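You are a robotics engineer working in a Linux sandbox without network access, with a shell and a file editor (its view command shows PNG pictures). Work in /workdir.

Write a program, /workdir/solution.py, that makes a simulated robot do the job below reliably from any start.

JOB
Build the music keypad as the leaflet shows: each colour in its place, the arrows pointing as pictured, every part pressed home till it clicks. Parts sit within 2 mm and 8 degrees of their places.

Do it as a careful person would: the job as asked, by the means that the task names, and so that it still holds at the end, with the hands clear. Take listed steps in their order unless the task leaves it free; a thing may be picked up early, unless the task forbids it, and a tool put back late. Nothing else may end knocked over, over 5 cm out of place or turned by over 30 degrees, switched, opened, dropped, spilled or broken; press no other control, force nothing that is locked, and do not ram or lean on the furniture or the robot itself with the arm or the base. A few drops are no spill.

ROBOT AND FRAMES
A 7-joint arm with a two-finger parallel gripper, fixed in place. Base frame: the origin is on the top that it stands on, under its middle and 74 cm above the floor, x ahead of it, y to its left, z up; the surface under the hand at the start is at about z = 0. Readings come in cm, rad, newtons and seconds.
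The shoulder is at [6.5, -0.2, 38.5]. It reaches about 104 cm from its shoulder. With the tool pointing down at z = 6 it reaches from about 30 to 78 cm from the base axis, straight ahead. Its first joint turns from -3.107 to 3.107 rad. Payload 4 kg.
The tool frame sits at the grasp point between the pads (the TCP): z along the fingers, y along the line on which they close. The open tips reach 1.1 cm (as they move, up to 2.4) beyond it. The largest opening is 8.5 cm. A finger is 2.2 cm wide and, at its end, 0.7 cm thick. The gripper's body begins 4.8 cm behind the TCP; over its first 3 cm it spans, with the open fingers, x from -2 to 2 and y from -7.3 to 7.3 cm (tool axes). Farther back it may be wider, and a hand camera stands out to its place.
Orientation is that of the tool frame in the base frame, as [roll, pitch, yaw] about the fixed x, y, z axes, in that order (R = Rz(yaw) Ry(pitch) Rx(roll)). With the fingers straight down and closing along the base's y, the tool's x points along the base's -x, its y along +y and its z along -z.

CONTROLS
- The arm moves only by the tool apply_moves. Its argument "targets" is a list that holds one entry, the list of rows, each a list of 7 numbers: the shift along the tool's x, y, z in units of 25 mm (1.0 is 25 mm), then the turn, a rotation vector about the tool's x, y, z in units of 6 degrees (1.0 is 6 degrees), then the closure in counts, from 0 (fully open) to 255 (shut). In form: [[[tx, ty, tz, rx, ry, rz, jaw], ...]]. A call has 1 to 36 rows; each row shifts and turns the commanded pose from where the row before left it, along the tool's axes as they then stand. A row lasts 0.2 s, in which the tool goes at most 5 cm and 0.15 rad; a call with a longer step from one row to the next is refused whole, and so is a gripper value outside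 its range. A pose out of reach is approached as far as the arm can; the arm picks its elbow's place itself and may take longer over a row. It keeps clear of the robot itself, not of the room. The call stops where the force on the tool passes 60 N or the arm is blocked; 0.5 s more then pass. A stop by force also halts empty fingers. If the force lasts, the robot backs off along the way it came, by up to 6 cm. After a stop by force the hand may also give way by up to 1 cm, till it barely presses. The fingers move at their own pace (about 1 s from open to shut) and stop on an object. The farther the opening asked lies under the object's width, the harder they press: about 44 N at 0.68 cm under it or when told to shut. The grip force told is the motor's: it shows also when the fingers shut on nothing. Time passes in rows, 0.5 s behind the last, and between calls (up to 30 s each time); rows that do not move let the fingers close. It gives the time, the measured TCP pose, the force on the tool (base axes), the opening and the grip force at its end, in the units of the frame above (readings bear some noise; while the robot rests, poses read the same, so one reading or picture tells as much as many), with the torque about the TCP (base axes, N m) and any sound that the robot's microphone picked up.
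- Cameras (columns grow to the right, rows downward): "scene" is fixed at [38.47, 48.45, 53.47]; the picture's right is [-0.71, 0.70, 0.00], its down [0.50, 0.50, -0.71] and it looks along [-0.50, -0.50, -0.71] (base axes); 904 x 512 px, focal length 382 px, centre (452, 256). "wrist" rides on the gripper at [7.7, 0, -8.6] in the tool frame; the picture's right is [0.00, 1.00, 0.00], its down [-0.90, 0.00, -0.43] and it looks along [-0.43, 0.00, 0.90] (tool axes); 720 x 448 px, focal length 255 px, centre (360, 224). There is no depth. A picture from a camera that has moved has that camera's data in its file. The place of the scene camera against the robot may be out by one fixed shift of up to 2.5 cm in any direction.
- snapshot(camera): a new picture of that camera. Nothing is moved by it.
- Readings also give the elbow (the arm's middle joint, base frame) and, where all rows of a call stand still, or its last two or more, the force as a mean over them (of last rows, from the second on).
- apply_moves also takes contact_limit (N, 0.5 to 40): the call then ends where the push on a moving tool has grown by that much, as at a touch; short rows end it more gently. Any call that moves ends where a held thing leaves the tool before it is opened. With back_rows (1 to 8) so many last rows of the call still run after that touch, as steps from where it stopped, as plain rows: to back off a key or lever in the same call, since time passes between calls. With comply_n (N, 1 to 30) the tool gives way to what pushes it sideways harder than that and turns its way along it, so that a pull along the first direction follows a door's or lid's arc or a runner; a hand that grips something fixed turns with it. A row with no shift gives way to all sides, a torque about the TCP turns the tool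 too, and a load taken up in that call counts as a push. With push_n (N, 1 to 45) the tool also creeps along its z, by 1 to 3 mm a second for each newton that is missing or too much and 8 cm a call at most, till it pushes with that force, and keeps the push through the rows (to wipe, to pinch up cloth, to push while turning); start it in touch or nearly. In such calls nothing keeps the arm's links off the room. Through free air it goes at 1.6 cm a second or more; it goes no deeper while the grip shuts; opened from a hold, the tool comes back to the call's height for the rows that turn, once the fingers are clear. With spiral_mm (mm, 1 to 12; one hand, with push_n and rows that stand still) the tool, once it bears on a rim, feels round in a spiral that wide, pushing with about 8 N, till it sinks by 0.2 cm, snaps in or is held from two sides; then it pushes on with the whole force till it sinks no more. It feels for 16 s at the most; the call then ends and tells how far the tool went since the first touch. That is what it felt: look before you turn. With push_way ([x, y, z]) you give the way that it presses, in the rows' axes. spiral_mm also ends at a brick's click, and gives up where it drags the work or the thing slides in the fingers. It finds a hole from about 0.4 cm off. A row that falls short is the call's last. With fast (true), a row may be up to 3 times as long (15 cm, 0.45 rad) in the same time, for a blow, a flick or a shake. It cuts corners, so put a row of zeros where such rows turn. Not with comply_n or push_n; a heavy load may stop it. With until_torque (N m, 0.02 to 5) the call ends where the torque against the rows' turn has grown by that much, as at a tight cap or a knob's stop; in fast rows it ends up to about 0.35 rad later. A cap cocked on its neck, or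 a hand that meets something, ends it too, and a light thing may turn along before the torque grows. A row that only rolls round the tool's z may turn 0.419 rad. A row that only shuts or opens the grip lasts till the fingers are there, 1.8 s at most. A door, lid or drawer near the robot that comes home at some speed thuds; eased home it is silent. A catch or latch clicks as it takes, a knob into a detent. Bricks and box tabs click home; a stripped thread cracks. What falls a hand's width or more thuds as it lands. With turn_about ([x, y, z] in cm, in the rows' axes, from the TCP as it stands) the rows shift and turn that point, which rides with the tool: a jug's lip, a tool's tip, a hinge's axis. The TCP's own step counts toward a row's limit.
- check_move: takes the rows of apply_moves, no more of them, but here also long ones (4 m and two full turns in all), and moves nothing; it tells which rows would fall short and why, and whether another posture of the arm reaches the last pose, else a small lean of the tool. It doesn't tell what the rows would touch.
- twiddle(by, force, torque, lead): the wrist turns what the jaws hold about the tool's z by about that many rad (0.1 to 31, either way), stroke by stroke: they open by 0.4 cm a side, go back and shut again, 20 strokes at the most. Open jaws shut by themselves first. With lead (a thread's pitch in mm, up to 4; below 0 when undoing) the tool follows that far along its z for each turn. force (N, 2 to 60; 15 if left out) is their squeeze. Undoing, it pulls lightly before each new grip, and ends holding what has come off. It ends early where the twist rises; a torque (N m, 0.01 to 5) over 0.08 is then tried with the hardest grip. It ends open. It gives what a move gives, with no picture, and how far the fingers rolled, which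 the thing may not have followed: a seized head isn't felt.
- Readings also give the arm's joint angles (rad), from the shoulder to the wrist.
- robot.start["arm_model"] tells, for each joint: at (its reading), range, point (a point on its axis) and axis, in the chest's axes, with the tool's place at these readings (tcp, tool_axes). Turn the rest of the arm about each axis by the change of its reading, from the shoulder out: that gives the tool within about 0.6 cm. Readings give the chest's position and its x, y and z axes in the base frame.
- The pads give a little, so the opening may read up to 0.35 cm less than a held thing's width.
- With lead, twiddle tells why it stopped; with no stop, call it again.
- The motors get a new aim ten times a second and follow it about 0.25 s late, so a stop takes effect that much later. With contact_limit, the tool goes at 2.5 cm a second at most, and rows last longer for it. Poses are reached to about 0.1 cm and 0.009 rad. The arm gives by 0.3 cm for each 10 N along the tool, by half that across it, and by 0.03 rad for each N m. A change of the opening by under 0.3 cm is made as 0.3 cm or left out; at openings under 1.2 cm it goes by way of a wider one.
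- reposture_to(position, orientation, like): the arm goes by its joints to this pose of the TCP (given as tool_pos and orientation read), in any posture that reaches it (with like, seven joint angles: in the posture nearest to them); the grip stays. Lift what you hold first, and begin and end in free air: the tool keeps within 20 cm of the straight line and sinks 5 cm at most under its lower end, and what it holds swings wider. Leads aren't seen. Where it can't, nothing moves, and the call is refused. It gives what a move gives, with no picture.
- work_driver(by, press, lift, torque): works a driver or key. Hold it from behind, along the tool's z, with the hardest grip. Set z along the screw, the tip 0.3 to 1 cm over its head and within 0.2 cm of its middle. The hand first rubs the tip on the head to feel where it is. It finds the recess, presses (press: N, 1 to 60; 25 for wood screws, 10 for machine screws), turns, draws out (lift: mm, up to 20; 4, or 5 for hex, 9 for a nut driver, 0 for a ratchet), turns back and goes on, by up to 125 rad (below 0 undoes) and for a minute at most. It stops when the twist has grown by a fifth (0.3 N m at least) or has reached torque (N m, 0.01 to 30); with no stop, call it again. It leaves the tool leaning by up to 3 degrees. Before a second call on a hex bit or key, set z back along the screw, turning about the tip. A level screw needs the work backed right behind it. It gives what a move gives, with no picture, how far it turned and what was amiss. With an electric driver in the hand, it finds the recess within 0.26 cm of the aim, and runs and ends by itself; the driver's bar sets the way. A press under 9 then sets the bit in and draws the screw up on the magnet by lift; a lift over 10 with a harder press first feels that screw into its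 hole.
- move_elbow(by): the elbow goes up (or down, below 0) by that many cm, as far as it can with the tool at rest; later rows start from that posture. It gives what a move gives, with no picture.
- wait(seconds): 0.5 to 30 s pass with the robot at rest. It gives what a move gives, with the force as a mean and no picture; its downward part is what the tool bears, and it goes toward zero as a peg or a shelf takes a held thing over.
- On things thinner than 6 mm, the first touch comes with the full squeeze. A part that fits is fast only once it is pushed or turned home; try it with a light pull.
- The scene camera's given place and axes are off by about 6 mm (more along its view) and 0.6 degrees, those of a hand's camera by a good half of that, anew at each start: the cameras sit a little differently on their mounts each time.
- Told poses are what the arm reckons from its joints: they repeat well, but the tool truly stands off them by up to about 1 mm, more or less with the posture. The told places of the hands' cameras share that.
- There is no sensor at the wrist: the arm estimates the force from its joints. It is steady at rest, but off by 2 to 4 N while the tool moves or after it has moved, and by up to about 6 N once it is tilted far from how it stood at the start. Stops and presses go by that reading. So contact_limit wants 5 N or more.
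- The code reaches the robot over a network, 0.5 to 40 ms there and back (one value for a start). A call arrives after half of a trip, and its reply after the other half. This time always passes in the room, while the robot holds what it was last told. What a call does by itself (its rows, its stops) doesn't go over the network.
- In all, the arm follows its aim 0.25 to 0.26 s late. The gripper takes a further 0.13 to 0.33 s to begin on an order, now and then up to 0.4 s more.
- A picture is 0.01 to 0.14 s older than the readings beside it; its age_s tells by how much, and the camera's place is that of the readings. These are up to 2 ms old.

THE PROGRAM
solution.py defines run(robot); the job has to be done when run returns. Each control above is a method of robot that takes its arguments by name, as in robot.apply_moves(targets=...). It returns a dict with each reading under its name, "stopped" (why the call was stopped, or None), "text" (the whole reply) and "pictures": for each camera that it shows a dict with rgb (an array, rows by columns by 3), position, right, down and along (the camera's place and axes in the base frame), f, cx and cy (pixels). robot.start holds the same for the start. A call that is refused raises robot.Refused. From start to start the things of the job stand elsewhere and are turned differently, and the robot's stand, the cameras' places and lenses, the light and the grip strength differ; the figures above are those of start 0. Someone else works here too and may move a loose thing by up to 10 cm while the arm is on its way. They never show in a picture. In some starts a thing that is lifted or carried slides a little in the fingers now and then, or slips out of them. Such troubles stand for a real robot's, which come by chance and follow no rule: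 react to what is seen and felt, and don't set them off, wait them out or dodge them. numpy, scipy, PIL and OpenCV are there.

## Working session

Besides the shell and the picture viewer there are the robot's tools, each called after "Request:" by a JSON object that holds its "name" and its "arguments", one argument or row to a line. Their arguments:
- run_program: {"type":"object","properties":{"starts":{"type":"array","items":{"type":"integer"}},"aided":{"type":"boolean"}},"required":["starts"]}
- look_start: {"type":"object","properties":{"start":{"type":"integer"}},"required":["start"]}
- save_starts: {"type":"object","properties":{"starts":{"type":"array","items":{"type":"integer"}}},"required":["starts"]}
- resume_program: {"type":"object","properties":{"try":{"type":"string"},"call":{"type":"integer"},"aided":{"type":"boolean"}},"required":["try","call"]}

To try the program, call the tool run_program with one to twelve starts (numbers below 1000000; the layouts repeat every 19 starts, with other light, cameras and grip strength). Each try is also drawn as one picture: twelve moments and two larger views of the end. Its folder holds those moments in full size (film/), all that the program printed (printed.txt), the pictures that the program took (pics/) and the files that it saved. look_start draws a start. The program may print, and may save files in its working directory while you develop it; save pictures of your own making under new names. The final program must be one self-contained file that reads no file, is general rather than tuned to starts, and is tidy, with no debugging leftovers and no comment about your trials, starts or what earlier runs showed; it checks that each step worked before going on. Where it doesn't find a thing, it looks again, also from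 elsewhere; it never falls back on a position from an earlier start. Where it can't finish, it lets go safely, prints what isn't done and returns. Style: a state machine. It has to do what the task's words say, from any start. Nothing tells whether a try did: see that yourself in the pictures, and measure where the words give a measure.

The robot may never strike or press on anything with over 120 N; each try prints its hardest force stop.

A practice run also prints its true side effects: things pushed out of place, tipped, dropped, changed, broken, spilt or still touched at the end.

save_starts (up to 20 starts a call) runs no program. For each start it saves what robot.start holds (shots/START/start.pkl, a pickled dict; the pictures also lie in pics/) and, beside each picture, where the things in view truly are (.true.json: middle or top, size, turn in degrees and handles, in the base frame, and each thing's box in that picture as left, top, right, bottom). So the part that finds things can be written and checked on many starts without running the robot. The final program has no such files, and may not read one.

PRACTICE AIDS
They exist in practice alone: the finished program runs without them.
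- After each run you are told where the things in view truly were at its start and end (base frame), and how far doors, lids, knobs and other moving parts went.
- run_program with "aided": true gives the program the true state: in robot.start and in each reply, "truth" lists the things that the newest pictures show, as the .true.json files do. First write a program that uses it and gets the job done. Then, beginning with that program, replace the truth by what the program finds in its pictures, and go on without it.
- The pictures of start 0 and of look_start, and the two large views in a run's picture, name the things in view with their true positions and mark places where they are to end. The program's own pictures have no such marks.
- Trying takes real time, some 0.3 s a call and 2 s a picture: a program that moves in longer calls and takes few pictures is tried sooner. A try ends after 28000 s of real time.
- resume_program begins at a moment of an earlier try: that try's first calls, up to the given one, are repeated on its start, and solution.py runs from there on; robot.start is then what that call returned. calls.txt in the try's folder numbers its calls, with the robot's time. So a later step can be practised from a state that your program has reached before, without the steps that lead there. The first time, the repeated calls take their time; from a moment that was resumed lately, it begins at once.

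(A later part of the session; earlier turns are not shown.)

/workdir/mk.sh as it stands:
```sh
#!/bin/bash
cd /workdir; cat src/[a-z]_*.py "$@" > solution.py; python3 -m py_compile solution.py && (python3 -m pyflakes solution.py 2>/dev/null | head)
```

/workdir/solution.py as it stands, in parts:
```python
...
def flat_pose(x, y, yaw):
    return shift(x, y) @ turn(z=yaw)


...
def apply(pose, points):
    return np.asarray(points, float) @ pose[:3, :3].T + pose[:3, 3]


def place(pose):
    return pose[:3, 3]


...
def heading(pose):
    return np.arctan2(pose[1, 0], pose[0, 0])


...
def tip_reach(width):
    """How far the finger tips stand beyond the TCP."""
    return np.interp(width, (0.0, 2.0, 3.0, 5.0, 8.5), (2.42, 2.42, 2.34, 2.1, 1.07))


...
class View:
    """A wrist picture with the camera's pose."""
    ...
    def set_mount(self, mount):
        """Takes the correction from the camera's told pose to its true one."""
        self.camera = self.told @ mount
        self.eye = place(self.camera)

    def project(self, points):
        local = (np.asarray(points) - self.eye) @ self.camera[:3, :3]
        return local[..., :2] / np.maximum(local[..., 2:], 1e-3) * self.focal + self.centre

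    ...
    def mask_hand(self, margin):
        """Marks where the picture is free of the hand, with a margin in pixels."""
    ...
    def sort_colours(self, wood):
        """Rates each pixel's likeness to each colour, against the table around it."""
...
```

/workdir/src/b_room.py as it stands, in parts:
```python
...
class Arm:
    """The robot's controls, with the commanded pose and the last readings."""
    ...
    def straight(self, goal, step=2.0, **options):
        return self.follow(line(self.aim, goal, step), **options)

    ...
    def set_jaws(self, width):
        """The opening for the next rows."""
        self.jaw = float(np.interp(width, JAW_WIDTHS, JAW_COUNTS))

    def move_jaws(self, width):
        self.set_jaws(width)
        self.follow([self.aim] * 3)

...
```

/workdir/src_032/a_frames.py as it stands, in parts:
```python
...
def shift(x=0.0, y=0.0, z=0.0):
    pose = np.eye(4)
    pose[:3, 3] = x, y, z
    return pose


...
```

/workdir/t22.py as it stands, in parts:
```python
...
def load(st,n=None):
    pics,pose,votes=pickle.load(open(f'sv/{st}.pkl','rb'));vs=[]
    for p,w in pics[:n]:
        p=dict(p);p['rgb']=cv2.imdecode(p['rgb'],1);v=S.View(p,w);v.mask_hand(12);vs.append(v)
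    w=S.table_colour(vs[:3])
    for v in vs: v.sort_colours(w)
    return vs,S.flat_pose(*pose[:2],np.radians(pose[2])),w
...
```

```bash
cd /workdir && for s in 158 161 162; do echo "== $s"; cat runs/033_start$s/printed.txt | cut -c1-200; done; grep -n "DROP knob" -A70 runs/033_start158/log.txt | cut -c1-200
```

```text
== 158
insert: the red switch slipped out
insert: the green switch slipped out
insert: the teal cap slipped out
carry: the teal cap slipped out
insert: the orange cap slipped out
insert: the orange cap slid in the fingers
insert: the orange cap slid in the fingers
insert: the knob slipped out
seek: the arm did not get there
seek: the knob is not in sight
seek: the knob is not in sight
choose: no way to take the knob
choose: no way to take the knob
seek: the knob is not in sight
seek: the knob is not in sight
choose: no way to take the knob
Not fitted: knob
{'red switch set down': 3, 'green switch set down': 1, 'teal cap set down': 2, 'orange cap set down': 5} calls 1217 pics 434 t 2126.3 cpu 158 maxf 30 MB 567
== 161
insert: the red switch slipped out
press: the yellow switch did not click
press: the yellow switch did not click
insert: the yellow switch does not go in
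insert: the green switch slipped out
insert: the teal cap slipped out
grasp: the fingers met something
grasp: the fingers met something
grasp: the fingers met something
grasp: the teal cap was not gripped well
choose: no way to take the teal cap
grasp: the fingers met something
choose: no way to take the teal cap
grasp: the fingers met something
choose: no way to take the teal cap
grasp: the fingers met something
choose: no way to take the teal cap
grasp: the fingers met something
choose: no way to take the teal cap
grasp: the fingers met something
choose: no way to take the teal cap
grasp: the fingers met something
choose: no way to take the teal cap
grasp: the fingers met something
choose: no way to take the teal cap
grasp: the fingers met something
choose: no way to take the teal cap
grasp: the fingers met something
choose: no way to take the teal cap
grasp: the fingers met something
Not fitted: teal cap, white cap, pink cap, orange cap, knob
{'red switch set down': 6, 'yellow switch set down': 5, 'yellow switch>insert': 2, 'green switch set down': 4, 'green switch>insert': 1} calls 1025 pics 307 t 2013.2 cpu 347 maxf 54 MB 430
== 162
insert: the red switch slipped out
insert: the green switch slipped out
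insert: the teal cap slipped out
choose: no way to take the teal cap
choose: no way to take the teal cap
choose: no way to take the teal cap
choose: no way to take the teal cap
choose: no way to take the teal cap
choose: no way to take the teal cap
choose: no way to take the teal cap
choose: no way to take the teal cap
choose: no way to take the teal cap
choose: no way to take the teal cap
choose: no way to take the teal cap
choose: no way to take the teal cap
choose: no way to take the teal cap
choose: no way to take the teal cap
choose: no way to take the teal cap
choose: no way to take the teal cap
choose: no way to take the teal cap
choose: no way to take the teal cap
choose: no way to take the teal cap
choose: no way to take the teal cap
choose: no way to take the teal cap
choose: no way to take the teal cap
choose: no way to take the teal cap
choose: no way to take the teal cap
Not fitted: teal cap, white cap, pink cap, orange cap, knob
{'red switch set down': 1, 'green switch set down': 2, 'teal cap set down': 1} calls 550 pics 182 t 1025.5 cpu 229 maxf 33 MB 414
353:DROP knob [4.98 5.7  1.09] 86
354-  TROUBLE the knob slipped out [0.73] ([40.1, -24.8, 1.1], 86)
355-recover #604 knob t 964.0
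356-seek #604 knob t 964.0
357-  measure [ 32.87 -25.87   0.9 ] 0.0 2 89.44
358-  measure [ 29.78 -17.71   0.9 ] 0 0 False
359-  measure [ 34.98 -26.82   0.9 ] 0 2 False
360-     #627 [1.98, -16.35, 8.57] [-0.5, -1.8, -0.4] 3.08  out of reach, approached as far as the arm can: row 9 (row 9: the arm would meet the robot's body; short by 0.5 cm and 0.122 rad)
361-  measure [  0.93 -10.97   0.9 ] 0 0 False
362-  measure [ 5.66 -9.18  0.9 ] 0 0 False
363-  measure [ 39.91 -25.49   0.9 ] 0 0 False
364-  measure [ 29.33 -16.01   0.9 ] 0 0 False
365-  measure [40.82 -6.53  0.9 ] 0 0 False
366-  measure [ 31.49 -16.07   0.9 ] 0 0 False
367-  measure [11.17  0.02  0.9 ] 0.34 3 89.9
368-     #676 [10.55, -15.49, 11.22] [-1.8, -1.9, 0.1] 3.08  out of reach, approached as far as the arm can: row 16 (row 16: the arm would meet the robot's body; short by 3.2 cm and 0.0 rad)
369-     #679 [10.78, -15.74, 8.27] [-1.5, -0.7, -0.2] 3.08  out of reach, approached as far as the arm can: row 12 (row 12: the arm would meet the robot's body; short by 0.4 cm and 0.017 rad)
370-  TROUBLE the arm did not get there [0.24] ([40.1, -24.8, 1.1], 86)
371-recover #679 knob t 1096.0
372-seek #679 knob t 1096.0
373-  measure [10.63 -5.97  0.9 ] 0 0 False
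374-  measure [ -1.98 -29.7    0.9 ] 0 0 False
375-  measure [ 32.95 -26.3    0.9 ] 0 2 False
376-  measure [40.62 -8.25  0.9 ] 0 0 False
377-  measure [ 7.77 -1.94  0.9 ] 0 0 False
378-  measure [ -5.67 -60.4    0.9 ] 0 0 False
379-  measure [ 35.24 -25.02   0.9 ] 0 2 False
380-  TROUBLE the knob is not in sight [0.08] ([40.1, -24.8, 1.1], 86)
381-recover #731 knob t 1195.8
382-seek #731 knob t 1195.8
383-  measure [ 32.86 -25.87   0.9 ] 0 2 False
384-  measure [ 7.77 -1.94  0.9 ] 0 0 False
385-  measure [ 29.73 -17.88   0.9 ] 0 0 False
386-  measure [ 35.01 -26.85   0.9 ] 0 2 False
387-     #754 [1.84, -16.36, 8.38] [-0.8, -0.7, -0.2] 3.08  out of reach, approached as far as the arm can: row 9 (row 9: the arm would meet the robot's body; short by 0.5 cm and 0.122 rad)
388-  measure [  0.59 -10.81   0.9 ] 0 0 False
389-  measure [ 40.74 -11.75   0.9 ] 0 0 False
390-  measure [ 29.54 -16.29   0.9 ] 0 0 False
391-  measure [ 8.11 -8.49  0.9 ] 0 0 False
392-  measure [10.18 -0.03  0.9 ] 0 0 False
393-  measure [ 6.37 -7.1   0.9 ] 0 0 False
394-  measure [ 36.57 -23.5    0.9 ] 0 2 False
395-  measure [ 31.95 -16.05   0.9 ] 0 0 False
396-  measure [  7.44 -66.12   0.9 ] 0 0 False
397-  measure [10.89 -3.24  0.9 ] 0 0 False
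398-  measure [ -1.25 -28.78   0.9 ] 0 0 False
399-  TROUBLE the knob is not in sight [0.39] ([40.1, -24.8, 1.1], 86)
400-recover #828 knob t 1371.1
401-seek #828 knob t 1371.1
402-  measure [ 7.05 -6.97  0.9 ] 0 0 False
403-  measure [ 34.64 -27.01   0.9 ] 0 2 False
404-  measure [ 32.93 -25.95   0.9 ] 0 2 False
405-  measure [ 8.88 -3.9   0.9 ] 0 0 False
406-     #851 [1.9, -16.4, 8.33] [-1.5, -1.5, -1.3] 3.08  out of reach, approached as far as the arm can: row 8 (row 8: the arm would meet the robot's body; short by 0.2 cm and 0.07 rad)
407-  measure [  0.47 -10.82   0.9 ] 0 0 False
408-  measure [9.56 1.71 0.9 ] 0 0 False
409-  measure [ 40.36 -10.75   0.9 ] 0 0 False
410-  measure [ 9.37 -8.57  0.9 ] 0 0 False
411-  measure [ -2.7  -26.99   0.9 ] 0 0 False
412-     #879 [32.21, -30.53, 20.97] [-5.3, -2.2, -2.2] 3.08 
413-  measure [ 6.03 -8.87  0.9 ] 0 0 False
414-  measure [10.75 -0.47  0.9 ] 0.34 2 0.0
415-  measure [ 36.36 -23.68   0.9 ] 0 2 False
416-  sure 0.34 [10.95 -0.01 -0.  ] tilt 0.0 [-29.15  24.79  -0.3 ] ([40.1, -24.8, 1.1], 86)
417-choose #912 knob t 1536.6
418-  TROUBLE no way to take the knob [0.18] ([40.1, -24.8, 1.1], 86)
419-recover #912 knob t 1536.6
420-seek #912 knob t 1536.6
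421-  measure [ 9.44 -2.94  0.9 ] 0 0 False
422-  measure [ 32.81 -25.81   0.9 ] 0.01 2 90.26
423-  measure [40.87 -6.44  0.9 ] 0 0 False
```

```bash
cd /workdir && grep -n "DROP teal" -A45 runs/033_start161/log.txt | cut -c1-220; echo; grep -n "DROP teal" -A60 runs/033_start162/log.txt | cut -c1-220; grep votes runs/033_start16[12]/log.txt
```

```text
412:DROP teal cap [-6.86  5.05  0.44] 180
413-  TROUBLE the teal cap slipped out [0.74] ([49.8, 48.4, 0.5], 180)
414-recover #757 teal cap t 1376.1
415-seek #757 teal cap t 1376.1
416-  measure [49.77 48.54  0.9 ] 0.86 4 180.0
417-  sure 0.86 [49.87 48.49  1.07] tilt 180.0 [0.07 0.09 0.04] ([49.8, 48.4, 0.5], 180)
418-choose #767 teal cap t 1395.0
419-  pick [ 0.82 64.83  2.61 -2.13  0.    0.  ] to [ 0.97 48.01  2.59 -0.   -0.    0.  ] ROUGH 3.14
420-grasp #767 teal cap t 1395.0
421-     #771 [50.16, 47.48, 3.55] [-1.7, -0.5, 1.1] 3.12 touch
422-  TROUBLE the fingers met something [0.81] ([49.8, 48.4, 0.5], 180)
423-recover #771 teal cap t 1404.6
424-seek #772 teal cap t 1405.5
425-  measure [49.83 48.48  0.9 ] 0.93 4 180.0
426-  sure 0.93 [49.87 48.5   1.06] tilt 180.0 [0.07 0.1  0.04] ([49.8, 48.4, 0.5], 180)
427-choose #780 teal cap t 1423.1
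428-  pick [ 0.69 60.32  2.76  1.15  0.27 -0.12] to [ 1.2  45.39  2.75 -1.54 -0.3  -0.01] ROUGH 3.14
429-grasp #780 teal cap t 1423.1
430-     #785 [50.3, 46.95, 3.65] [-0.5, 1.6, 1.7] 3.08 touch
431-  TROUBLE the fingers met something [0.77] ([49.8, 48.4, 0.5], 180)
432-recover #785 teal cap t 1434.7
433-seek #786 teal cap t 1436.6
434-  measure [49.86 48.52  0.9 ] 0.9 4 180.0
435-  sure 0.9 [49.86 48.49  1.06] tilt 180.0 [0.06 0.09 0.03] ([49.8, 48.4, 0.5], 180)
436-choose #794 teal cap t 1452.8
437-  pick [ 0.69 60.3   2.76 -2.    0.27 -0.12] to [ 0.77 50.74  2.75 -1.11  0.27  0.13] ROUGH 3.75
438-grasp #794 teal cap t 1452.8
439-     #798 [50.31, 46.93, 3.62] [-1.0, 0.2, 0.6] 3.69 touch
440-  TROUBLE the fingers met something [0.84] ([49.8, 48.4, 0.5], 180)
441-recover #798 teal cap t 1462.5
442-seek #799 teal cap t 1463.6
443-  measure [49.87 48.23  0.9 ] 0.93 4 180.0
444-  sure 0.93 [49.87 48.51  1.06] tilt 180.0 [0.07 0.11 0.04] ([49.8, 48.4, 0.5], 180)
445-choose #807 teal cap t 1482.0
446-  pick [ 0.82 64.63  3.1  -2.4   0.    0.  ] to [ 0.97 48.01  3.09 -0.   -0.    0.  ] ROUGH 2.88
447-grasp #807 teal cap t 1482.0
448-     #811 [49.93, 47.44, 3.55] [-1.7, -0.4, 7.3] 2.84 
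449-     #812 [50.0, 47.59, 3.51] [-0.2, 1.8, 6.9] 0.0 
450-  TROUBLE the teal cap was not gripped well [0.8] ([49.6, 48.5, 0.5], 180)
451-recover #815 teal cap t 1502.2
452-seek #815 teal cap t 1502.2
453-  measure [49.81 48.44  0.9 ] 0.91 4 180.0
454-  sure 0.91 [49.64 48.56  1.06] tilt 180.0 [0.04 0.06 0.03] ([49.6, 48.5, 0.5], 180)
455-choose #823 teal cap t 1520.1
456-  TROUBLE no way to take the teal cap [0.78] ([49.6, 48.5, 0.5], 180)
457-recover #823 teal cap t 1520.1

183:DROP teal cap [-5.53 -4.3   0.47] 0
184-  TROUBLE the teal cap slipped out [0.9] ([49.7, 38.0, 0.5], 0)
185-recover #326 teal cap t 523.3
186-seek #326 teal cap t 523.3
187-  measure [49.61 37.4   0.9 ] 1.04 4 0.0
188-  sure 1.04 [49.7  37.99  0.02] tilt 0.0 [ 0.   -0.01  0.05] ([49.7, 38.0, 0.5], 0)
189-choose #336 teal cap t 540.6
190-  TROUBLE no way to take the teal cap [0.85] ([49.7, 38.0, 0.5], 0)
191-recover #336 teal cap t 540.6
192-seek #337 teal cap t 546.5
193-  measure [49.58 37.62  0.9 ] 1.01 4 0.0
194-  sure 1.01 [49.68 38.01 -0.01] tilt 0.0 [-0.02  0.01  0.01] ([49.7, 38.0, 0.5], 0)
195-choose #345 teal cap t 561.1
196-  TROUBLE no way to take the teal cap [0.84] ([49.7, 38.0, 0.5], 0)
197-recover #345 teal cap t 561.1
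198-seek #346 teal cap t 566.7
199-  measure [49.53 37.66  0.9 ] 0.99 4 0.0
200-  sure 0.99 [49.69 37.97  0.04] tilt 0.0 [-0.01 -0.03  0.07] ([49.7, 38.0, 0.5], 0)
201-choose #356 teal cap t 587.0
202-  TROUBLE no way to take the teal cap [0.87] ([49.7, 38.0, 0.5], 0)
203-recover #356 teal cap t 587.0
204-seek #357 teal cap t 592.9
205-  measure [49.56 37.64  0.9 ] 1.02 4 0.0
206-  sure 1.02 [49.72 37.98  0.01] tilt 0.0 [ 0.02 -0.02  0.04] ([49.7, 38.0, 0.5], 0)
207-choose #365 teal cap t 607.1
208-  TROUBLE no way to take the teal cap [0.84] ([49.7, 38.0, 0.5], 0)
209-recover #365 teal cap t 607.1
210-seek #366 teal cap t 612.9
211-  measure [49.57 37.6   0.9 ] 1.01 4 0.0
212-  sure 1.01 [49.71 38.    0.03] tilt 0.0 [ 0.01 -0.    0.05] ([49.7, 38.0, 0.5], 0)
213-choose #374 teal cap t 627.2
214-  TROUBLE no way to take the teal cap [0.83] ([49.7, 38.0, 0.5], 0)
215-recover #374 teal cap t 627.2
216-seek #375 teal cap t 633.0
217-  measure [49.54 37.66  0.9 ] 1.03 4 0.0
218-  sure 1.03 [49.7  37.99  0.04] tilt 0.0 [-0.   -0.01  0.07] ([49.7, 38.0, 0.5], 0)
219-choose #383 teal cap t 647.3
220-  TROUBLE no way to take the teal cap [0.83] ([49.7, 38.0, 0.5], 0)
221-recover #383 teal cap t 647.3
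222-seek #384 teal cap t 653.5
223-  measure [49.57 37.67  0.9 ] 1.04 4 0.0
224-  sure 1.04 [49.7  38.    0.03] tilt 0.0 [-0.   -0.    0.05] ([49.7, 38.0, 0.5], 0)
225-choose #392 teal cap t 667.7
226-  TROUBLE no way to take the teal cap [0.87] ([49.7, 38.0, 0.5], 0)
227-recover #392 teal cap t 667.7
228-seek #393 teal cap t 673.5
229-  measure [49.56 37.64  0.9 ] 1.0 4 0.0
230-  sure 1.0 [49.69 37.99  0.03] tilt 0.0 [-0.01 -0.01  0.05] ([49.7, 38.0, 0.5], 0)
231-choose #401 teal cap t 687.9
232-  TROUBLE no way to take the teal cap [0.84] ([49.7, 38.0, 0.5], 0)
233-recover #401 teal cap t 687.9
234-seek #402 teal cap t 693.6
235-  measure [49.54 37.64  0.9 ] 1.03 4 0.0
236-  sure 1.03 [49.7  37.99  0.02] tilt 0.0 [ 0.   -0.01  0.05] ([49.7, 38.0, 0.5], 0)
237-choose #412 teal cap t 714.0
238-  TROUBLE no way to take the teal cap [0.85] ([49.7, 38.0, 0.5], 0)
239-recover #412 teal cap t 714.0
240-seek #413 teal cap t 719.6
241-  measure [49.59 37.65  0.9 ] 1.05 4 0.0
242-  sure 1.05 [49.7  38.    0.02] tilt 0.0 [ 0.   -0.    0.04] ([49.7, 38.0, 0.5], 0)
243-choose #421 teal cap t 733.6
runs/033_start161/log.txt:  votes 23.63 9 [55. 61.  0.] 10.0 [122.56 100.52  69.16]
runs/033_start162/log.txt:  votes 33.1 5 [42. 50.  0.] -8.0 [121.89  95.48  67.19]
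```

```bash
cd /workdir && cat > /tmp/pv.py <<'EOF'
import pickle, sys, cv2, numpy as np
run, ns, out = sys.argv[1], [int(a) for a in sys.argv[2].split(',')], sys.argv[3]
L = pickle.load(open(f'/workdir/runs/{run}/log.pkl','rb'))
ims=[]
for n in ns:
    e = min(L, key=lambda e: abs(e['n']-n))
    im = cv2.imdecode(e['pic']['rgb'],1)[:,:,::-1].copy()
    cv2.putText(im, f"{e['n']} {e['state']} {e['part']}", (5,20), 0, 0.6, (0,255,255), 2)
    ims.append(im)
while len(ims)%2: ims.append(np.zeros_like(ims[0]))
cv2.imwrite(out, np.vstack([np.hstack(ims[i:i+2]) for i in range(0,len(ims),2)]))
print([e['n'] for e in L if min(ns)-5<e['n']<max(ns)+5])
EOF
python3 /tmp/pv.py 033_start161 761,763,765,767,769,783 v/a161.png; python3 /tmp/pv.py 033_start158 604,606,608,610,612,614 v/a158.png; python3 /tmp/pv.py 033_start162 328,330,332,334,336 v/a162.png
```

```text
[759, 761, 763, 765, 767, 769, 774, 776, 778, 780, 783]
[606, 608, 610, 613, 615, 617]
[328, 330, 332, 334, 336, 339]
```

View /workdir/v/a161.png

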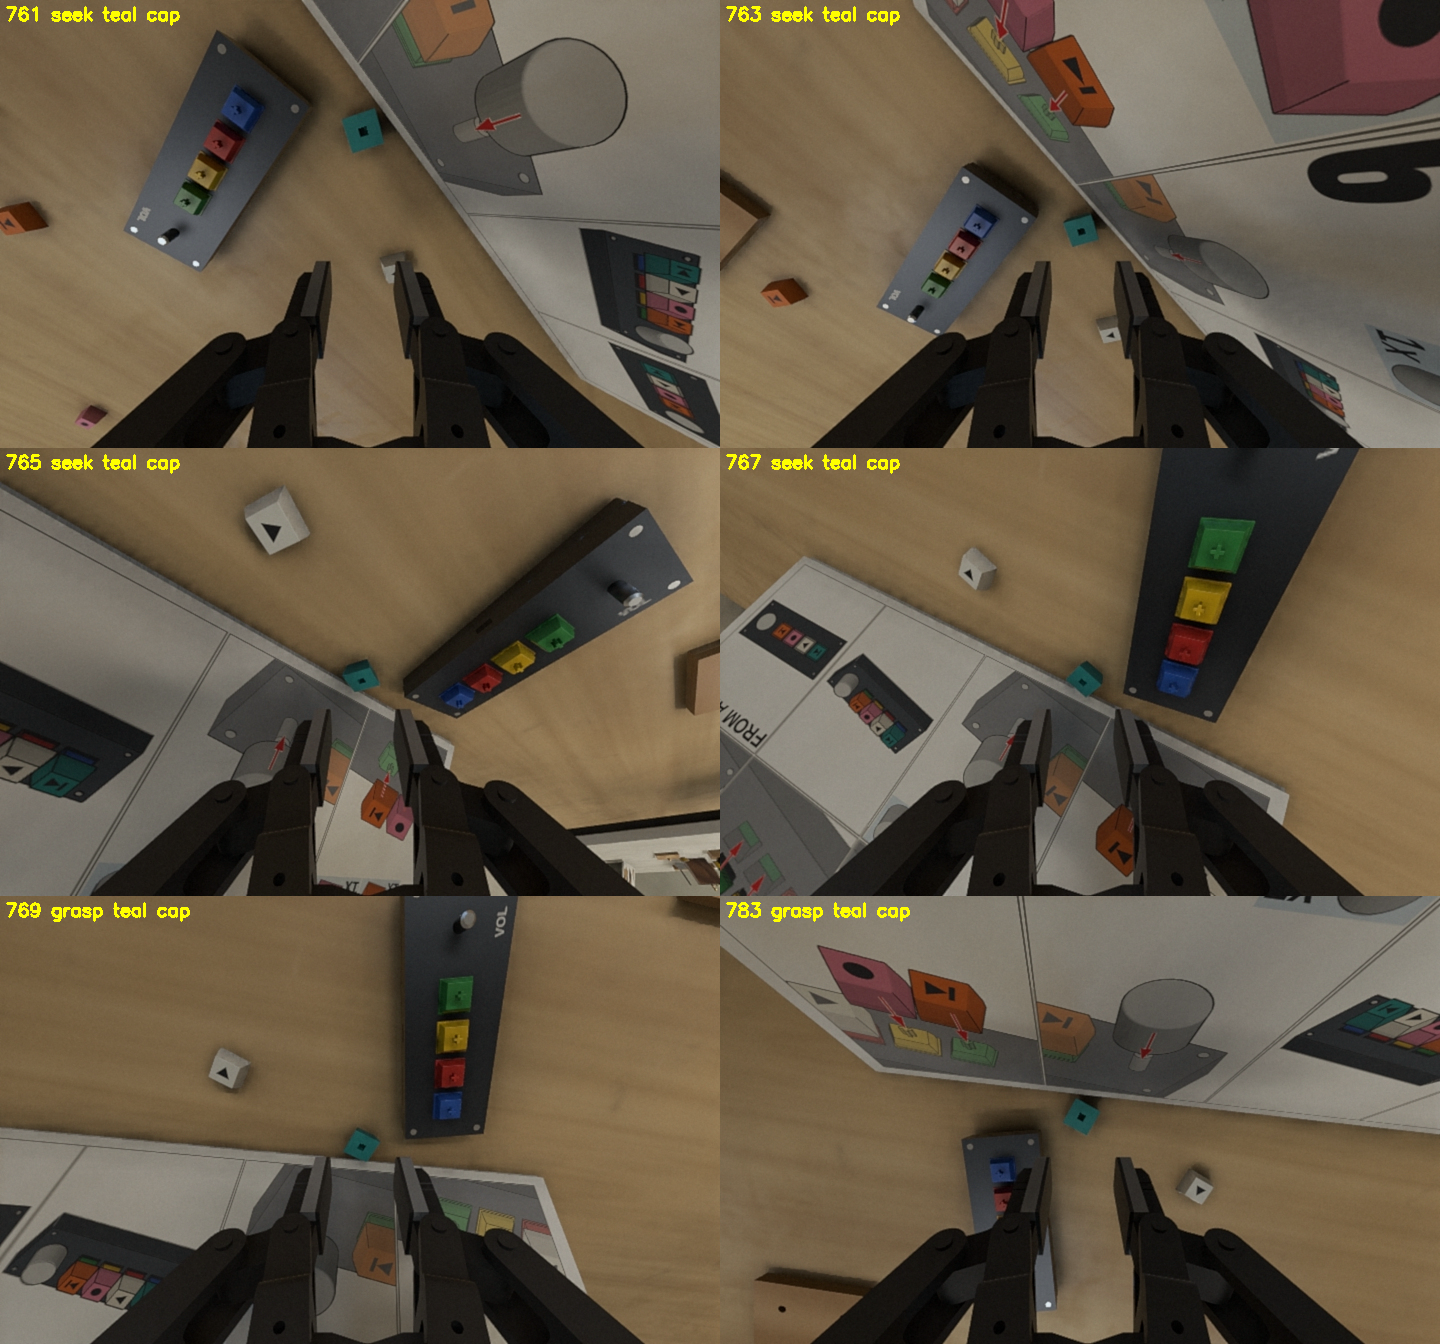

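View /workdir/v/a158.png

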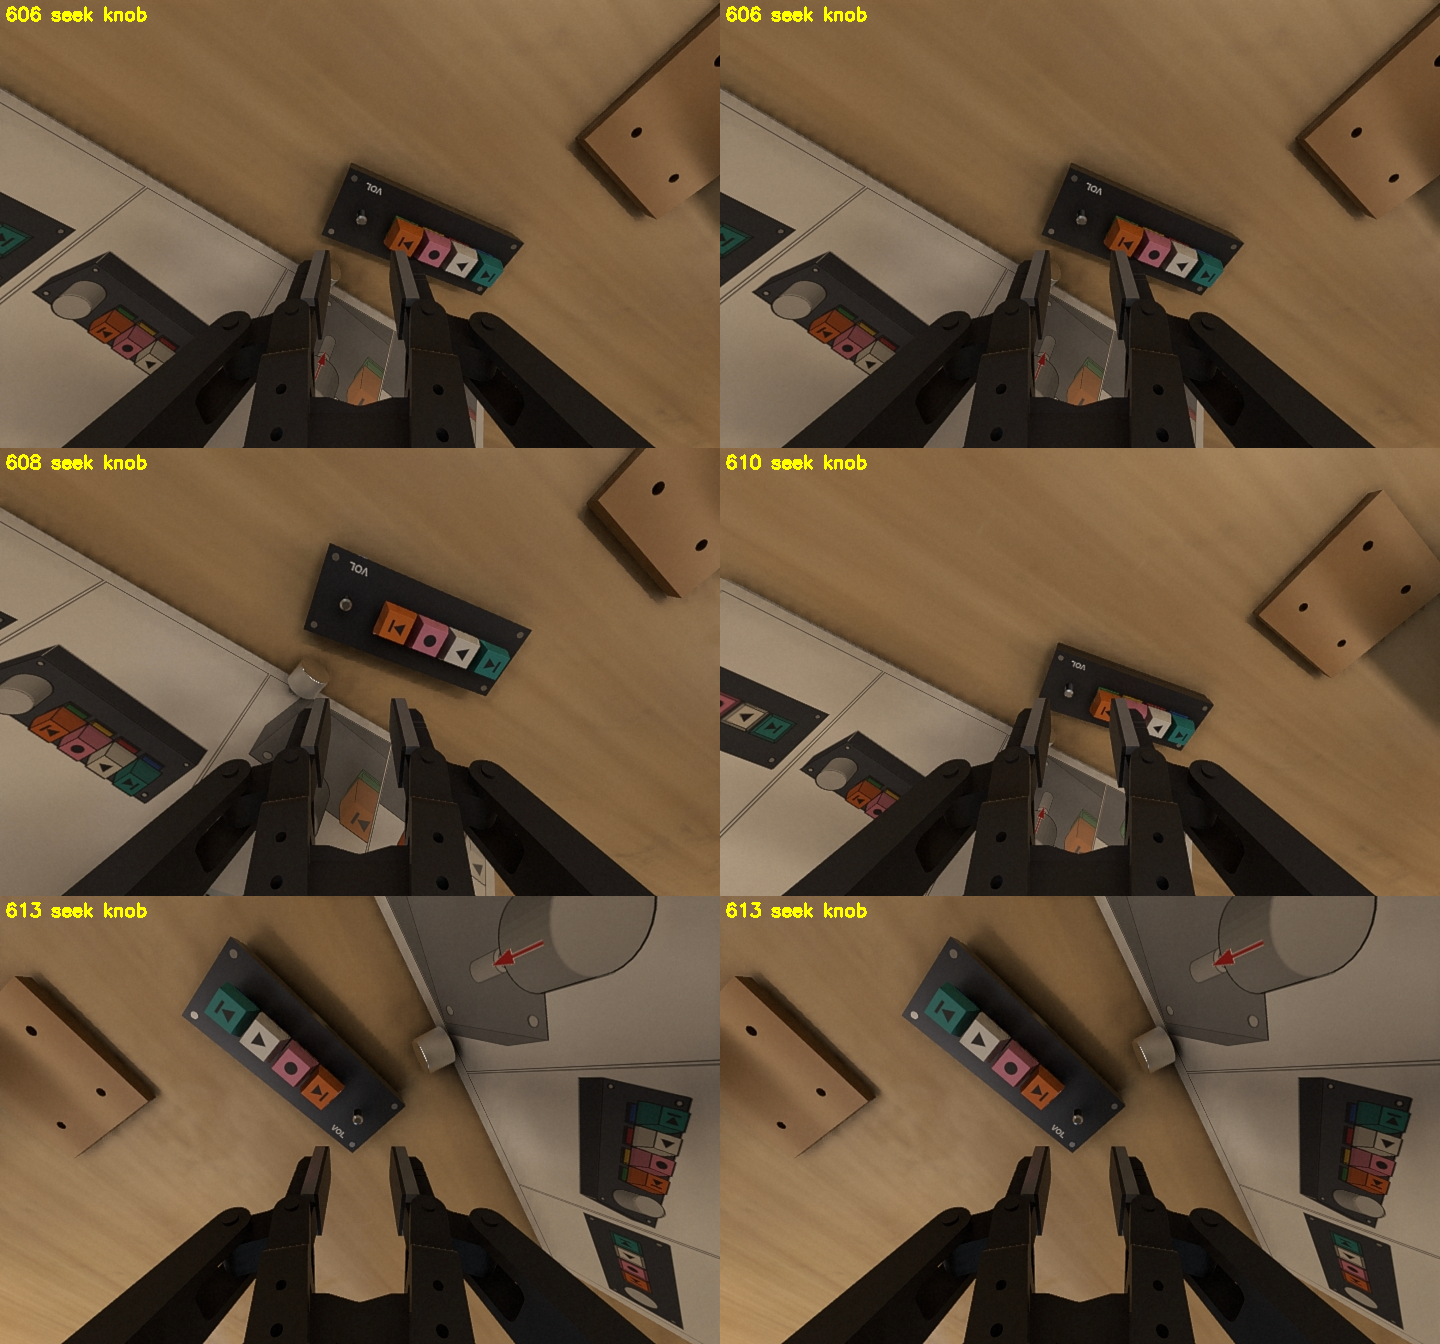

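```bash
cd /workdir && cat > /tmp/q.py <<'EOF'
import pickle, numpy as np, glob
import solution as S
np.set_printoptions(suppress=True, precision=2, linewidth=200)
for run,n,name in (('033_start161',769,'teal cap'),('033_start162',336,'teal cap'),('033_start158',613,'knob')):
    L = pickle.load(open(f'/workdir/runs/{run}/log.pkl','rb'))
    e = min(L, key=lambda e: abs(e['n']-n))
    T=e['truth']
    print(run, [ (k,v) for k,v in T.items() if 'leaflet' in k or k==name or 'case' in k])
    print(' est', S.place(e['leaflet']), np.degrees(S.heading(e['leaflet'])), 'case', S.place(e['case']), np.degrees(S.heading(e['case'])))
EOF
PYTHONPATH=. python3 /tmp/q.py; sed -n 765,815p runs/033_start161/calls.txt | cut -c1-200
```

```text
765 1390.5 s snapshot
766 1395.0 s apply_moves
767 1395.0 s snapshot
768 1402.0 s apply_moves
769 1402.0 s snapshot
770 1402.9 s apply_moves
771 1404.6 s apply_moves
772 1405.5 s apply_moves
773 1409.0 s apply_moves
774 1409.0 s snapshot
775 1410.7 s apply_moves
776 1410.7 s snapshot
777 1414.9 s apply_moves
778 1414.9 s snapshot
779 1423.1 s apply_moves
780 1423.1 s snapshot
781 1429.9 s apply_moves
782 1432.1 s move_elbow
783 1432.1 s snapshot
784 1433.1 s apply_moves
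785 1434.7 s apply_moves
786 1436.6 s apply_moves
787 1438.7 s apply_moves
788 1438.7 s snapshot
789 1440.8 s apply_moves
790 1440.8 s snapshot
791 1448.8 s apply_moves
792 1448.8 s snapshot
793 1452.8 s apply_moves
794 1452.8 s snapshot
795 1459.9 s apply_moves
796 1459.9 s snapshot
797 1460.8 s apply_moves
798 1462.5 s apply_moves
799 1463.6 s apply_moves
800 1467.9 s apply_moves
801 1467.9 s snapshot
802 1469.6 s apply_moves
803 1469.6 s snapshot
804 1473.8 s apply_moves
805 1473.8 s snapshot
806 1482.0 s apply_moves
807 1482.0 s snapshot
808 1494.4 s apply_moves
809 1494.4 s snapshot
810 1495.4 s apply_moves
811 1496.9 s apply_moves
812 1498.8 s apply_moves
813 1499.7 s apply_moves
814 1501.2 s apply_moves
815 1502.2 s apply_movesTraceback (most recent call last):
  File "/tmp/q.py", line 2, in <module>
    import solution as S
  File "/workdir/solution.py", line 12, in <module>
    import cv2
ModuleNotFoundError: No module named 'cv2'
```

```bash
cd /workdir && echo $PYTHONPATH; PYTHONPATH=.:$PYTHONPATH python3 /tmp/q.py; cp -r src src_034; cp solution.py solution_034.py
```

```text
033_start161 [('keypad case', {'name': 'keypad case', 'centre': [47.3, 40.2, 1.4], 'size': [12.4, 4.8, 2.8], 'yaw': -70.0, 'tilt': 0, 'foot_top_z': [0.0, 2.8]}), ('teal cap', {'name': 'teal key cap', 'centre': [49.8, 48.4, 0.5], 'size': [1.8, 1.8, 1.0], 'yaw': -14.0, 'tilt': 180, 'foot_top_z': [0.0, 1.1]}), ('keypad leaflet', {'name': 'keypad leaflet', 'centre': [55.7, 60.5, 13.3], 'size': [42.0, 19.3, 26.5], 'yaw': 9.0, 'tilt': 0, 'foot_top_z': [0.0, 26.5]})]
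 est [55. 61.  0.] 10.0 case [47.31 40.25  0.13] -70.60534293126575
033_start162 [('keypad case', {'name': 'keypad case', 'centre': [45.2, 32.6, 1.4], 'size': [12.4, 4.8, 2.8], 'yaw': -168.0, 'tilt': 0, 'foot_top_z': [0.0, 2.8]}), ('teal cap', {'name': 'teal key cap', 'centre': [49.7, 38.0, 0.5], 'size': [1.8, 1.8, 1.0], 'yaw': 159.0, 'tilt': 0, 'foot_top_z': [0.0, 1.1]}), ('keypad leaflet', {'name': 'keypad leaflet', 'centre': [42.2, 50.0, 13.3], 'size': [42.0, 19.3, 26.5], 'yaw': -8.0, 'tilt': 0, 'foot_top_z': [0.0, 26.5]})]
 est [42. 50.  0.] -8.000000000000025 case [45.19 32.64  0.03] -167.94536240621102
033_start158 [('keypad case', {'name': 'keypad case', 'centre': [33.3, -21.4, 1.4], 'size': [12.4, 4.8, 2.8], 'yaw': -76.0, 'tilt': 0, 'foot_top_z': [0.0, 2.8]}), ('knob', {'name': 'volume knob', 'centre': [40.1, -24.8, 1.1], 'size': [2.2, 2.2, 1.6], 'yaw': 76.0, 'tilt': 86, 'foot_top_z': [-0.4, 2.6]}), ('keypad leaflet', {'name': 'keypad leaflet', 'centre': [50.6, -26.9, 13.3], 'size': [42.0, 19.3, 26.5], 'yaw': -89.0, 'tilt': 0, 'foot_top_z': [0.0, 26.5]})]
 est [ 51. -27.   0.] -90.00000000000001 case [ 33.34 -21.41   0.01] -75.51373585213864
```

```bash
cd /workdir && cat > src/dev_probe.py <<'EOF'


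def run(robot):
    arm = Arm(robot)
    np.set_printoptions(suppress=True, precision=2, linewidth=200)
    arm.set_jaws(arm.width)
    print(robot.start['text'])
    robot.snapshot(camera='wrist'); robot.snapshot(camera='scene')
    base = shift(z=6.0 - arm.pose[2, 3]) @ arm.pose
    arm.straight(base)
    for dx, dy, w in ((0, 0, 3.6), (0.3, 0.05, 3.6), (4, 0.6, 2.0), (4, -0.4, 2.0), (4, 1.2, 2.0)):
        up = shift(dx, dy) @ base
        arm.set_jaws(w); arm.straight(up); arm.move_jaws(w)
        arm.straight(shift(z=-3.8) @ up, 0.2, pressing=True, contact_limit=6.5)
        print(dx, dy, w, place(arm.pose), arm.width, arm.force, arm.reply['wrist_torque'], arm.reply['stopped'])
        robot.snapshot(camera='wrist')
        arm.straight(up)
EOF
./mk.sh src/dev_probe.py
```

```text
(no output)
```

Request:
{"name": "resume_program", "arguments": {
  "try": "033_start161",
  "call": 811,
  "aided": true
}}

```text
start 161: the program ran to its end; ended at 1532 s after 28 calls; force stops 0; side effects: none; picture: runs/035_start161/film.png
truly, at the start (base frame, cm): keypad case middle [47.9, 38.9, 1.4], turned -68.0 degrees; blue key switch middle [51.9, 27.6, 0.9], turned -100.0 degrees; teal key cap middle [57.1, 18.2, 0.5], turned -178.0 degrees; red key switch middle [53.1, 17.0, 0.9], turned 117.0 degrees; white key cap middle [58.7, 45.7, 0.5], turned -105.0 degrees; yellow key switch middle [59.8, 32.8, 0.9], turned -78.0 degrees; pink key cap middle [61.4, 21.0, 0.5], turned 178.0 degrees; green key switch middle [48.4, 24.3, 0.9], turned -106.0 degrees; orange key cap middle [43.0, 27.2, 0.5], turned -110.0 degrees; volume knob middle [68.2, 17.9, 0.8], turned 43.0 degrees; switch holder middle [35.0, 27.3, 0.4], turned 5.0 degrees
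truly, at the end (base frame, cm): keypad case middle [47.2, 40.2, 1.4], turned -70.0 degrees; blue key switch middle [45.8, 44.0, 1.8], turned -160.0 degrees; teal key cap middle [49.8, 48.4, 0.5], turned -14.0 degrees; red key switch middle [46.5, 42.2, 1.8], turned -70.0 degrees; white key cap middle [58.7, 45.7, 0.5], turned -105.0 degrees; yellow key switch middle [47.1, 40.4, 1.8], turned 110.0 degrees; pink key cap middle [58.6, 11.8, 0.5], turned -173.0 degrees; green key switch middle [47.8, 38.6, 1.8], turned 110.0 degrees; orange key cap middle [43.0, 27.2, 0.5], turned -110.0 degrees; volume knob middle [68.2, 17.9, 0.8], turned 43.0 degrees; keypad leaflet middle [55.7, 60.5, 13.3], turned 9.0 degrees; switch holder middle [35.0, 27.3, 0.4], turned 5.0 degrees
t: 1496.9
tool_pos: [49.92, 47.45, 3.55]
orientation: [3.136, 0.002, -1.569]
contact_force: [-1.7, -0.4, 7.3]
wrist_torque: [-0.43, 0.16, 0.37]
grip_width: 2.84
grip_force: 1.6
joint angles: [1.08, 1.279, 0.665, 1.012, -0.747, 1.065, -2.007]
elbow: [25.6, 35.28, 50.19]
joints allow a turn about the tool's z of: [1.222, -5.76]
chest position: [0.0, -0.0, 38.47]
chest axes: [[1.0, 0.0, 0.0001], [0.0, 1.0, 0.0001], [-0.0001, -0.0001, 1.0]]
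0 0 3.6 [49.97 47.49  4.02] 3.6 [0.3 1.5 2.9] [-0.21, -0.12, 0.26] stopped in row 12: the force on the tool changed by as much as was asked; the commanded pose now lies on the row's line, as far along as the tool got
0.3 0.05 3.6 [50.16 47.49  3.47] 3.6 [-1.2  0.1  1.6] [-0.18, -0.22, 0.16] stopped in row 16: the force on the tool changed by as much as was asked; the commanded pose now lies on the row's line, as far along as the tool got
4 0.6 2.0 [53.91 48.07  2.5 ] 2.0 [-0.7  0.4  2.1] [-0.25, -0.09, 0.29] stopped in row 19: the force on the tool changed by as much as was asked; the commanded pose now lies on the row's line, as far along as the tool got
4 -0.4 2.0 [54.   47.08  2.53] 2.0 [-1.6 -0.8  5.9] [-0.43, -0.06, 0.29] None
4 1.2 2.0 [54.   48.7   2.53] 2.0 [-1.4 -1.6  5.3] [-0.29, -0.19, 0.27] None
```

```bash
cd /workdir && ./mk.sh && ls runs/035_start161/pics | tail -16 && python3 - <<'EOF'
import cv2, glob, numpy as np
fs = sorted(glob.glob('/workdir/runs/035_start161/pics/*wrist.*g'))[-6:]
print(fs)
ims=[cv2.resize(cv2.imread(f)[180:340,260:460],None,fx=3.5,fy=3.5,interpolation=cv2.INTER_CUBIC) for f in fs[:4]]
cv2.imwrite('/workdir/v/p161.png', np.vstack([np.hstack(ims[:2]),np.hstack(ims[2:])]))
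EOF
```

```text
873_wrist.json
873_wrist.png
874_scene.json
874_scene.png
879_wrist.json
879_wrist.png
884_wrist.json
884_wrist.png
889_wrist.json
889_wrist.png
894_wrist.json
894_wrist.png
899_wrist.json
899_wrist.png
['/workdir/runs/035_start161/pics/873_wrist.png', '/workdir/runs/035_start161/pics/879_wrist.png', '/workdir/runs/035_start161/pics/884_wrist.png', '/workdir/runs/035_start161/pics/889_wrist.png', '/workdir/runs/035_start161/pics/894_wrist.png', '/workdir/runs/035_start161/pics/899_wrist.png']
```

View /workdir/v/p161.png

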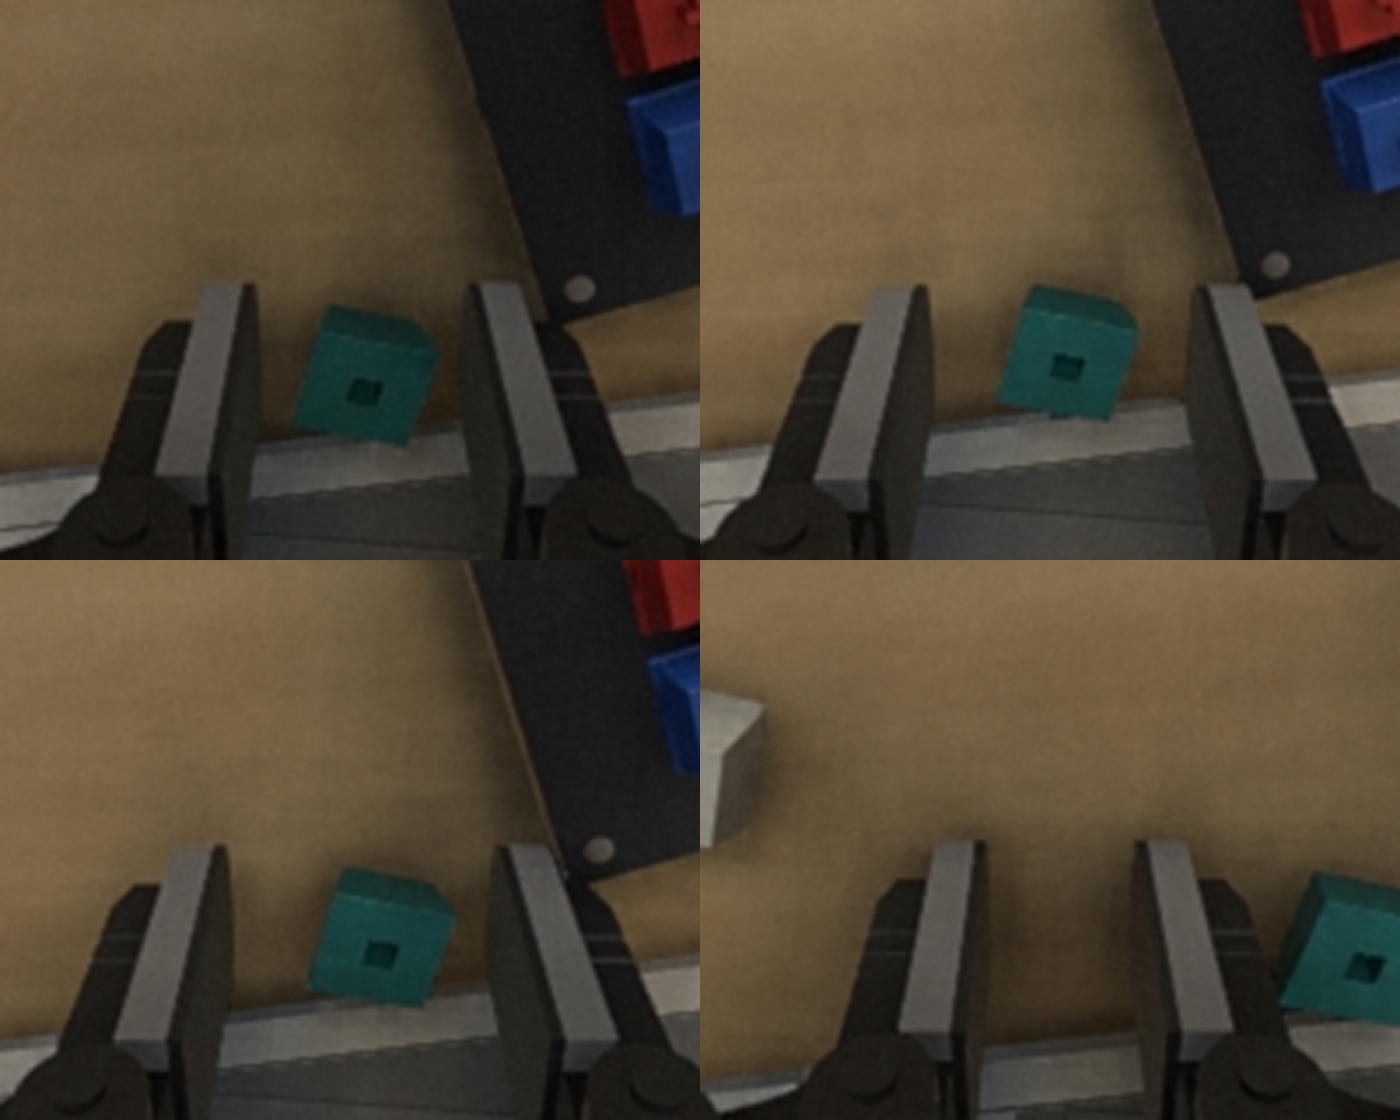

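```bash
cd /workdir && cat ed.py; ls runs/*/log.pkl | wc -l; ls -d runs/0{29,30,31,32,33}*; cat > lv.py <<'EOF'
import pickle, numpy as np, cv2, glob
import solution as S
np.set_printoptions(suppress=True, precision=2, linewidth=200)
def load(run): return pickle.load(open(f'/workdir/runs/{run}/log.pkl','rb'))
def view(e, mount=None, wood=None, margin=3):
    p = dict(e['pic'])
    if p['rgb'].ndim < 3: p['rgb'] = cv2.imdecode(p['rgb'], 1)
    v = S.View(p, e['width']); v.set_mount(e['mount'] if mount is None else mount); v.mask_hand(margin); v.sort_colours(e['wood'] if wood is None else wood)
    return v
def tpose(t): return S.flat_pose(*t['centre'][:2], np.radians(t['yaw']))
EOF
cat > /tmp/f.py <<'EOF'
from lv import *
from solution import *
L = load('033_start161'); e = [e for e in L if e['n']==769][0]; mount = e['mount']
import json
ims=[]
for n,w in ((889,2.0),(879,3.6)):
    p = json.load(open(f'runs/035_start161/pics/{n}_wrist.json')); print(p)
    p['rgb'] = cv2.imread(f'runs/035_start161/pics/{n}_wrist.png')[:,:,::-1]
    q = dict(e['pic']); q['rgb']=p['rgb']
    v = View(q, w); v.set_mount(mount)
    im = cv2.resize(p['rgb'][220:360,280:440,::-1].copy(), None, fx=5, fy=5, interpolation=cv2.INTER_CUBIC)
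    tip, half = tip_reach(w), w/2
    def poly(P, c):
        for s in (1,-1):
            px = (v.project(apply(v.tool, np.multiply(P,(1,s,1)))) - (280,220) + 0.5)*5
            cv2.polylines(im, [px.round().astype(np.int32)], False, c, 1)
    poly([(1.1,half,tip-3.75),(1.1,half,tip),(1.1,half+0.7,tip),(1.1,half+0.7,tip-3.75)], (0,255,0))
    poly([(0.75,half+0.7,tip-0.45),(0.75,half+1.25,tip-0.45),(0.75,half+1.45,tip-1.3),(0.75,half+1.45,tip-3.5)], (0,0,255))
    ims.append(im)
cv2.imwrite('v/fb.png', np.hstack(ims))
EOF
python3 /tmp/f.py
```

```text
class Ed:
    def __init__(s,f): s.f='/workdir/src/'+f; s.s=open(s.f).read()
    def sub(s,a,b):
        assert s.s.count(a)==1,(s.f,s.s.count(a),a); s.s=s.s.replace(a,b); return s
    def between(s,a,b,new):
        i=s.s.index(a);j=s.s.index(b,i); s.s=s.s[:i]+new+s.s[j:]; return s
    def __enter__(s): return s
    def __exit__(s,e,*a):
        if e is None: open(s.f,'w').write(s.s)
87
runs/029_start130
runs/029_start131
runs/029_start132
runs/029_start133
runs/029_start134
runs/029_start135
runs/029_start72
runs/029_start83
runs/030_start136
runs/030_start137
runs/030_start138
runs/030_start139
runs/031_start140
runs/031_start141
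runs/031_start142
runs/031_start143
runs/031_start144
runs/031_start145
runs/031_start146
runs/031_start147
runs/031_start148
runs/031_start149
runs/031_start150
runs/031_start151
runs/032_start140
runs/032_start141
runs/032_start142
runs/032_start144
runs/032_start146
runs/032_start147
runs/032_start150
runs/032_start152
runs/032_start153
runs/032_start154
runs/032_start155
runs/032_start156
runs/033_start157
runs/033_start158
runs/033_start159
runs/033_start160
runs/033_start161
runs/033_start162
{'position': [54.04, 40.38, 11.01], 'right': [-1.0, 0.0002, 0.0003], 'down': [0.0003, 0.9016, 0.4325], 'along': [-0.0003, 0.4325, -0.9016], 'f': 255.2, 'cx': 360.0, 'cy': 224.0, 'age_s': 0.131}
{'position': [50.11, 39.82, 12.5], 'right': [-1.0, -0.0, 0.0013], 'down': [0.0006, 0.9018, 0.4321], 'along': [-0.0012, 0.4321, -0.9018], 'f': 255.2, 'cx': 360.0, 'cy': 224.0, 'age_s': 0.109}
```

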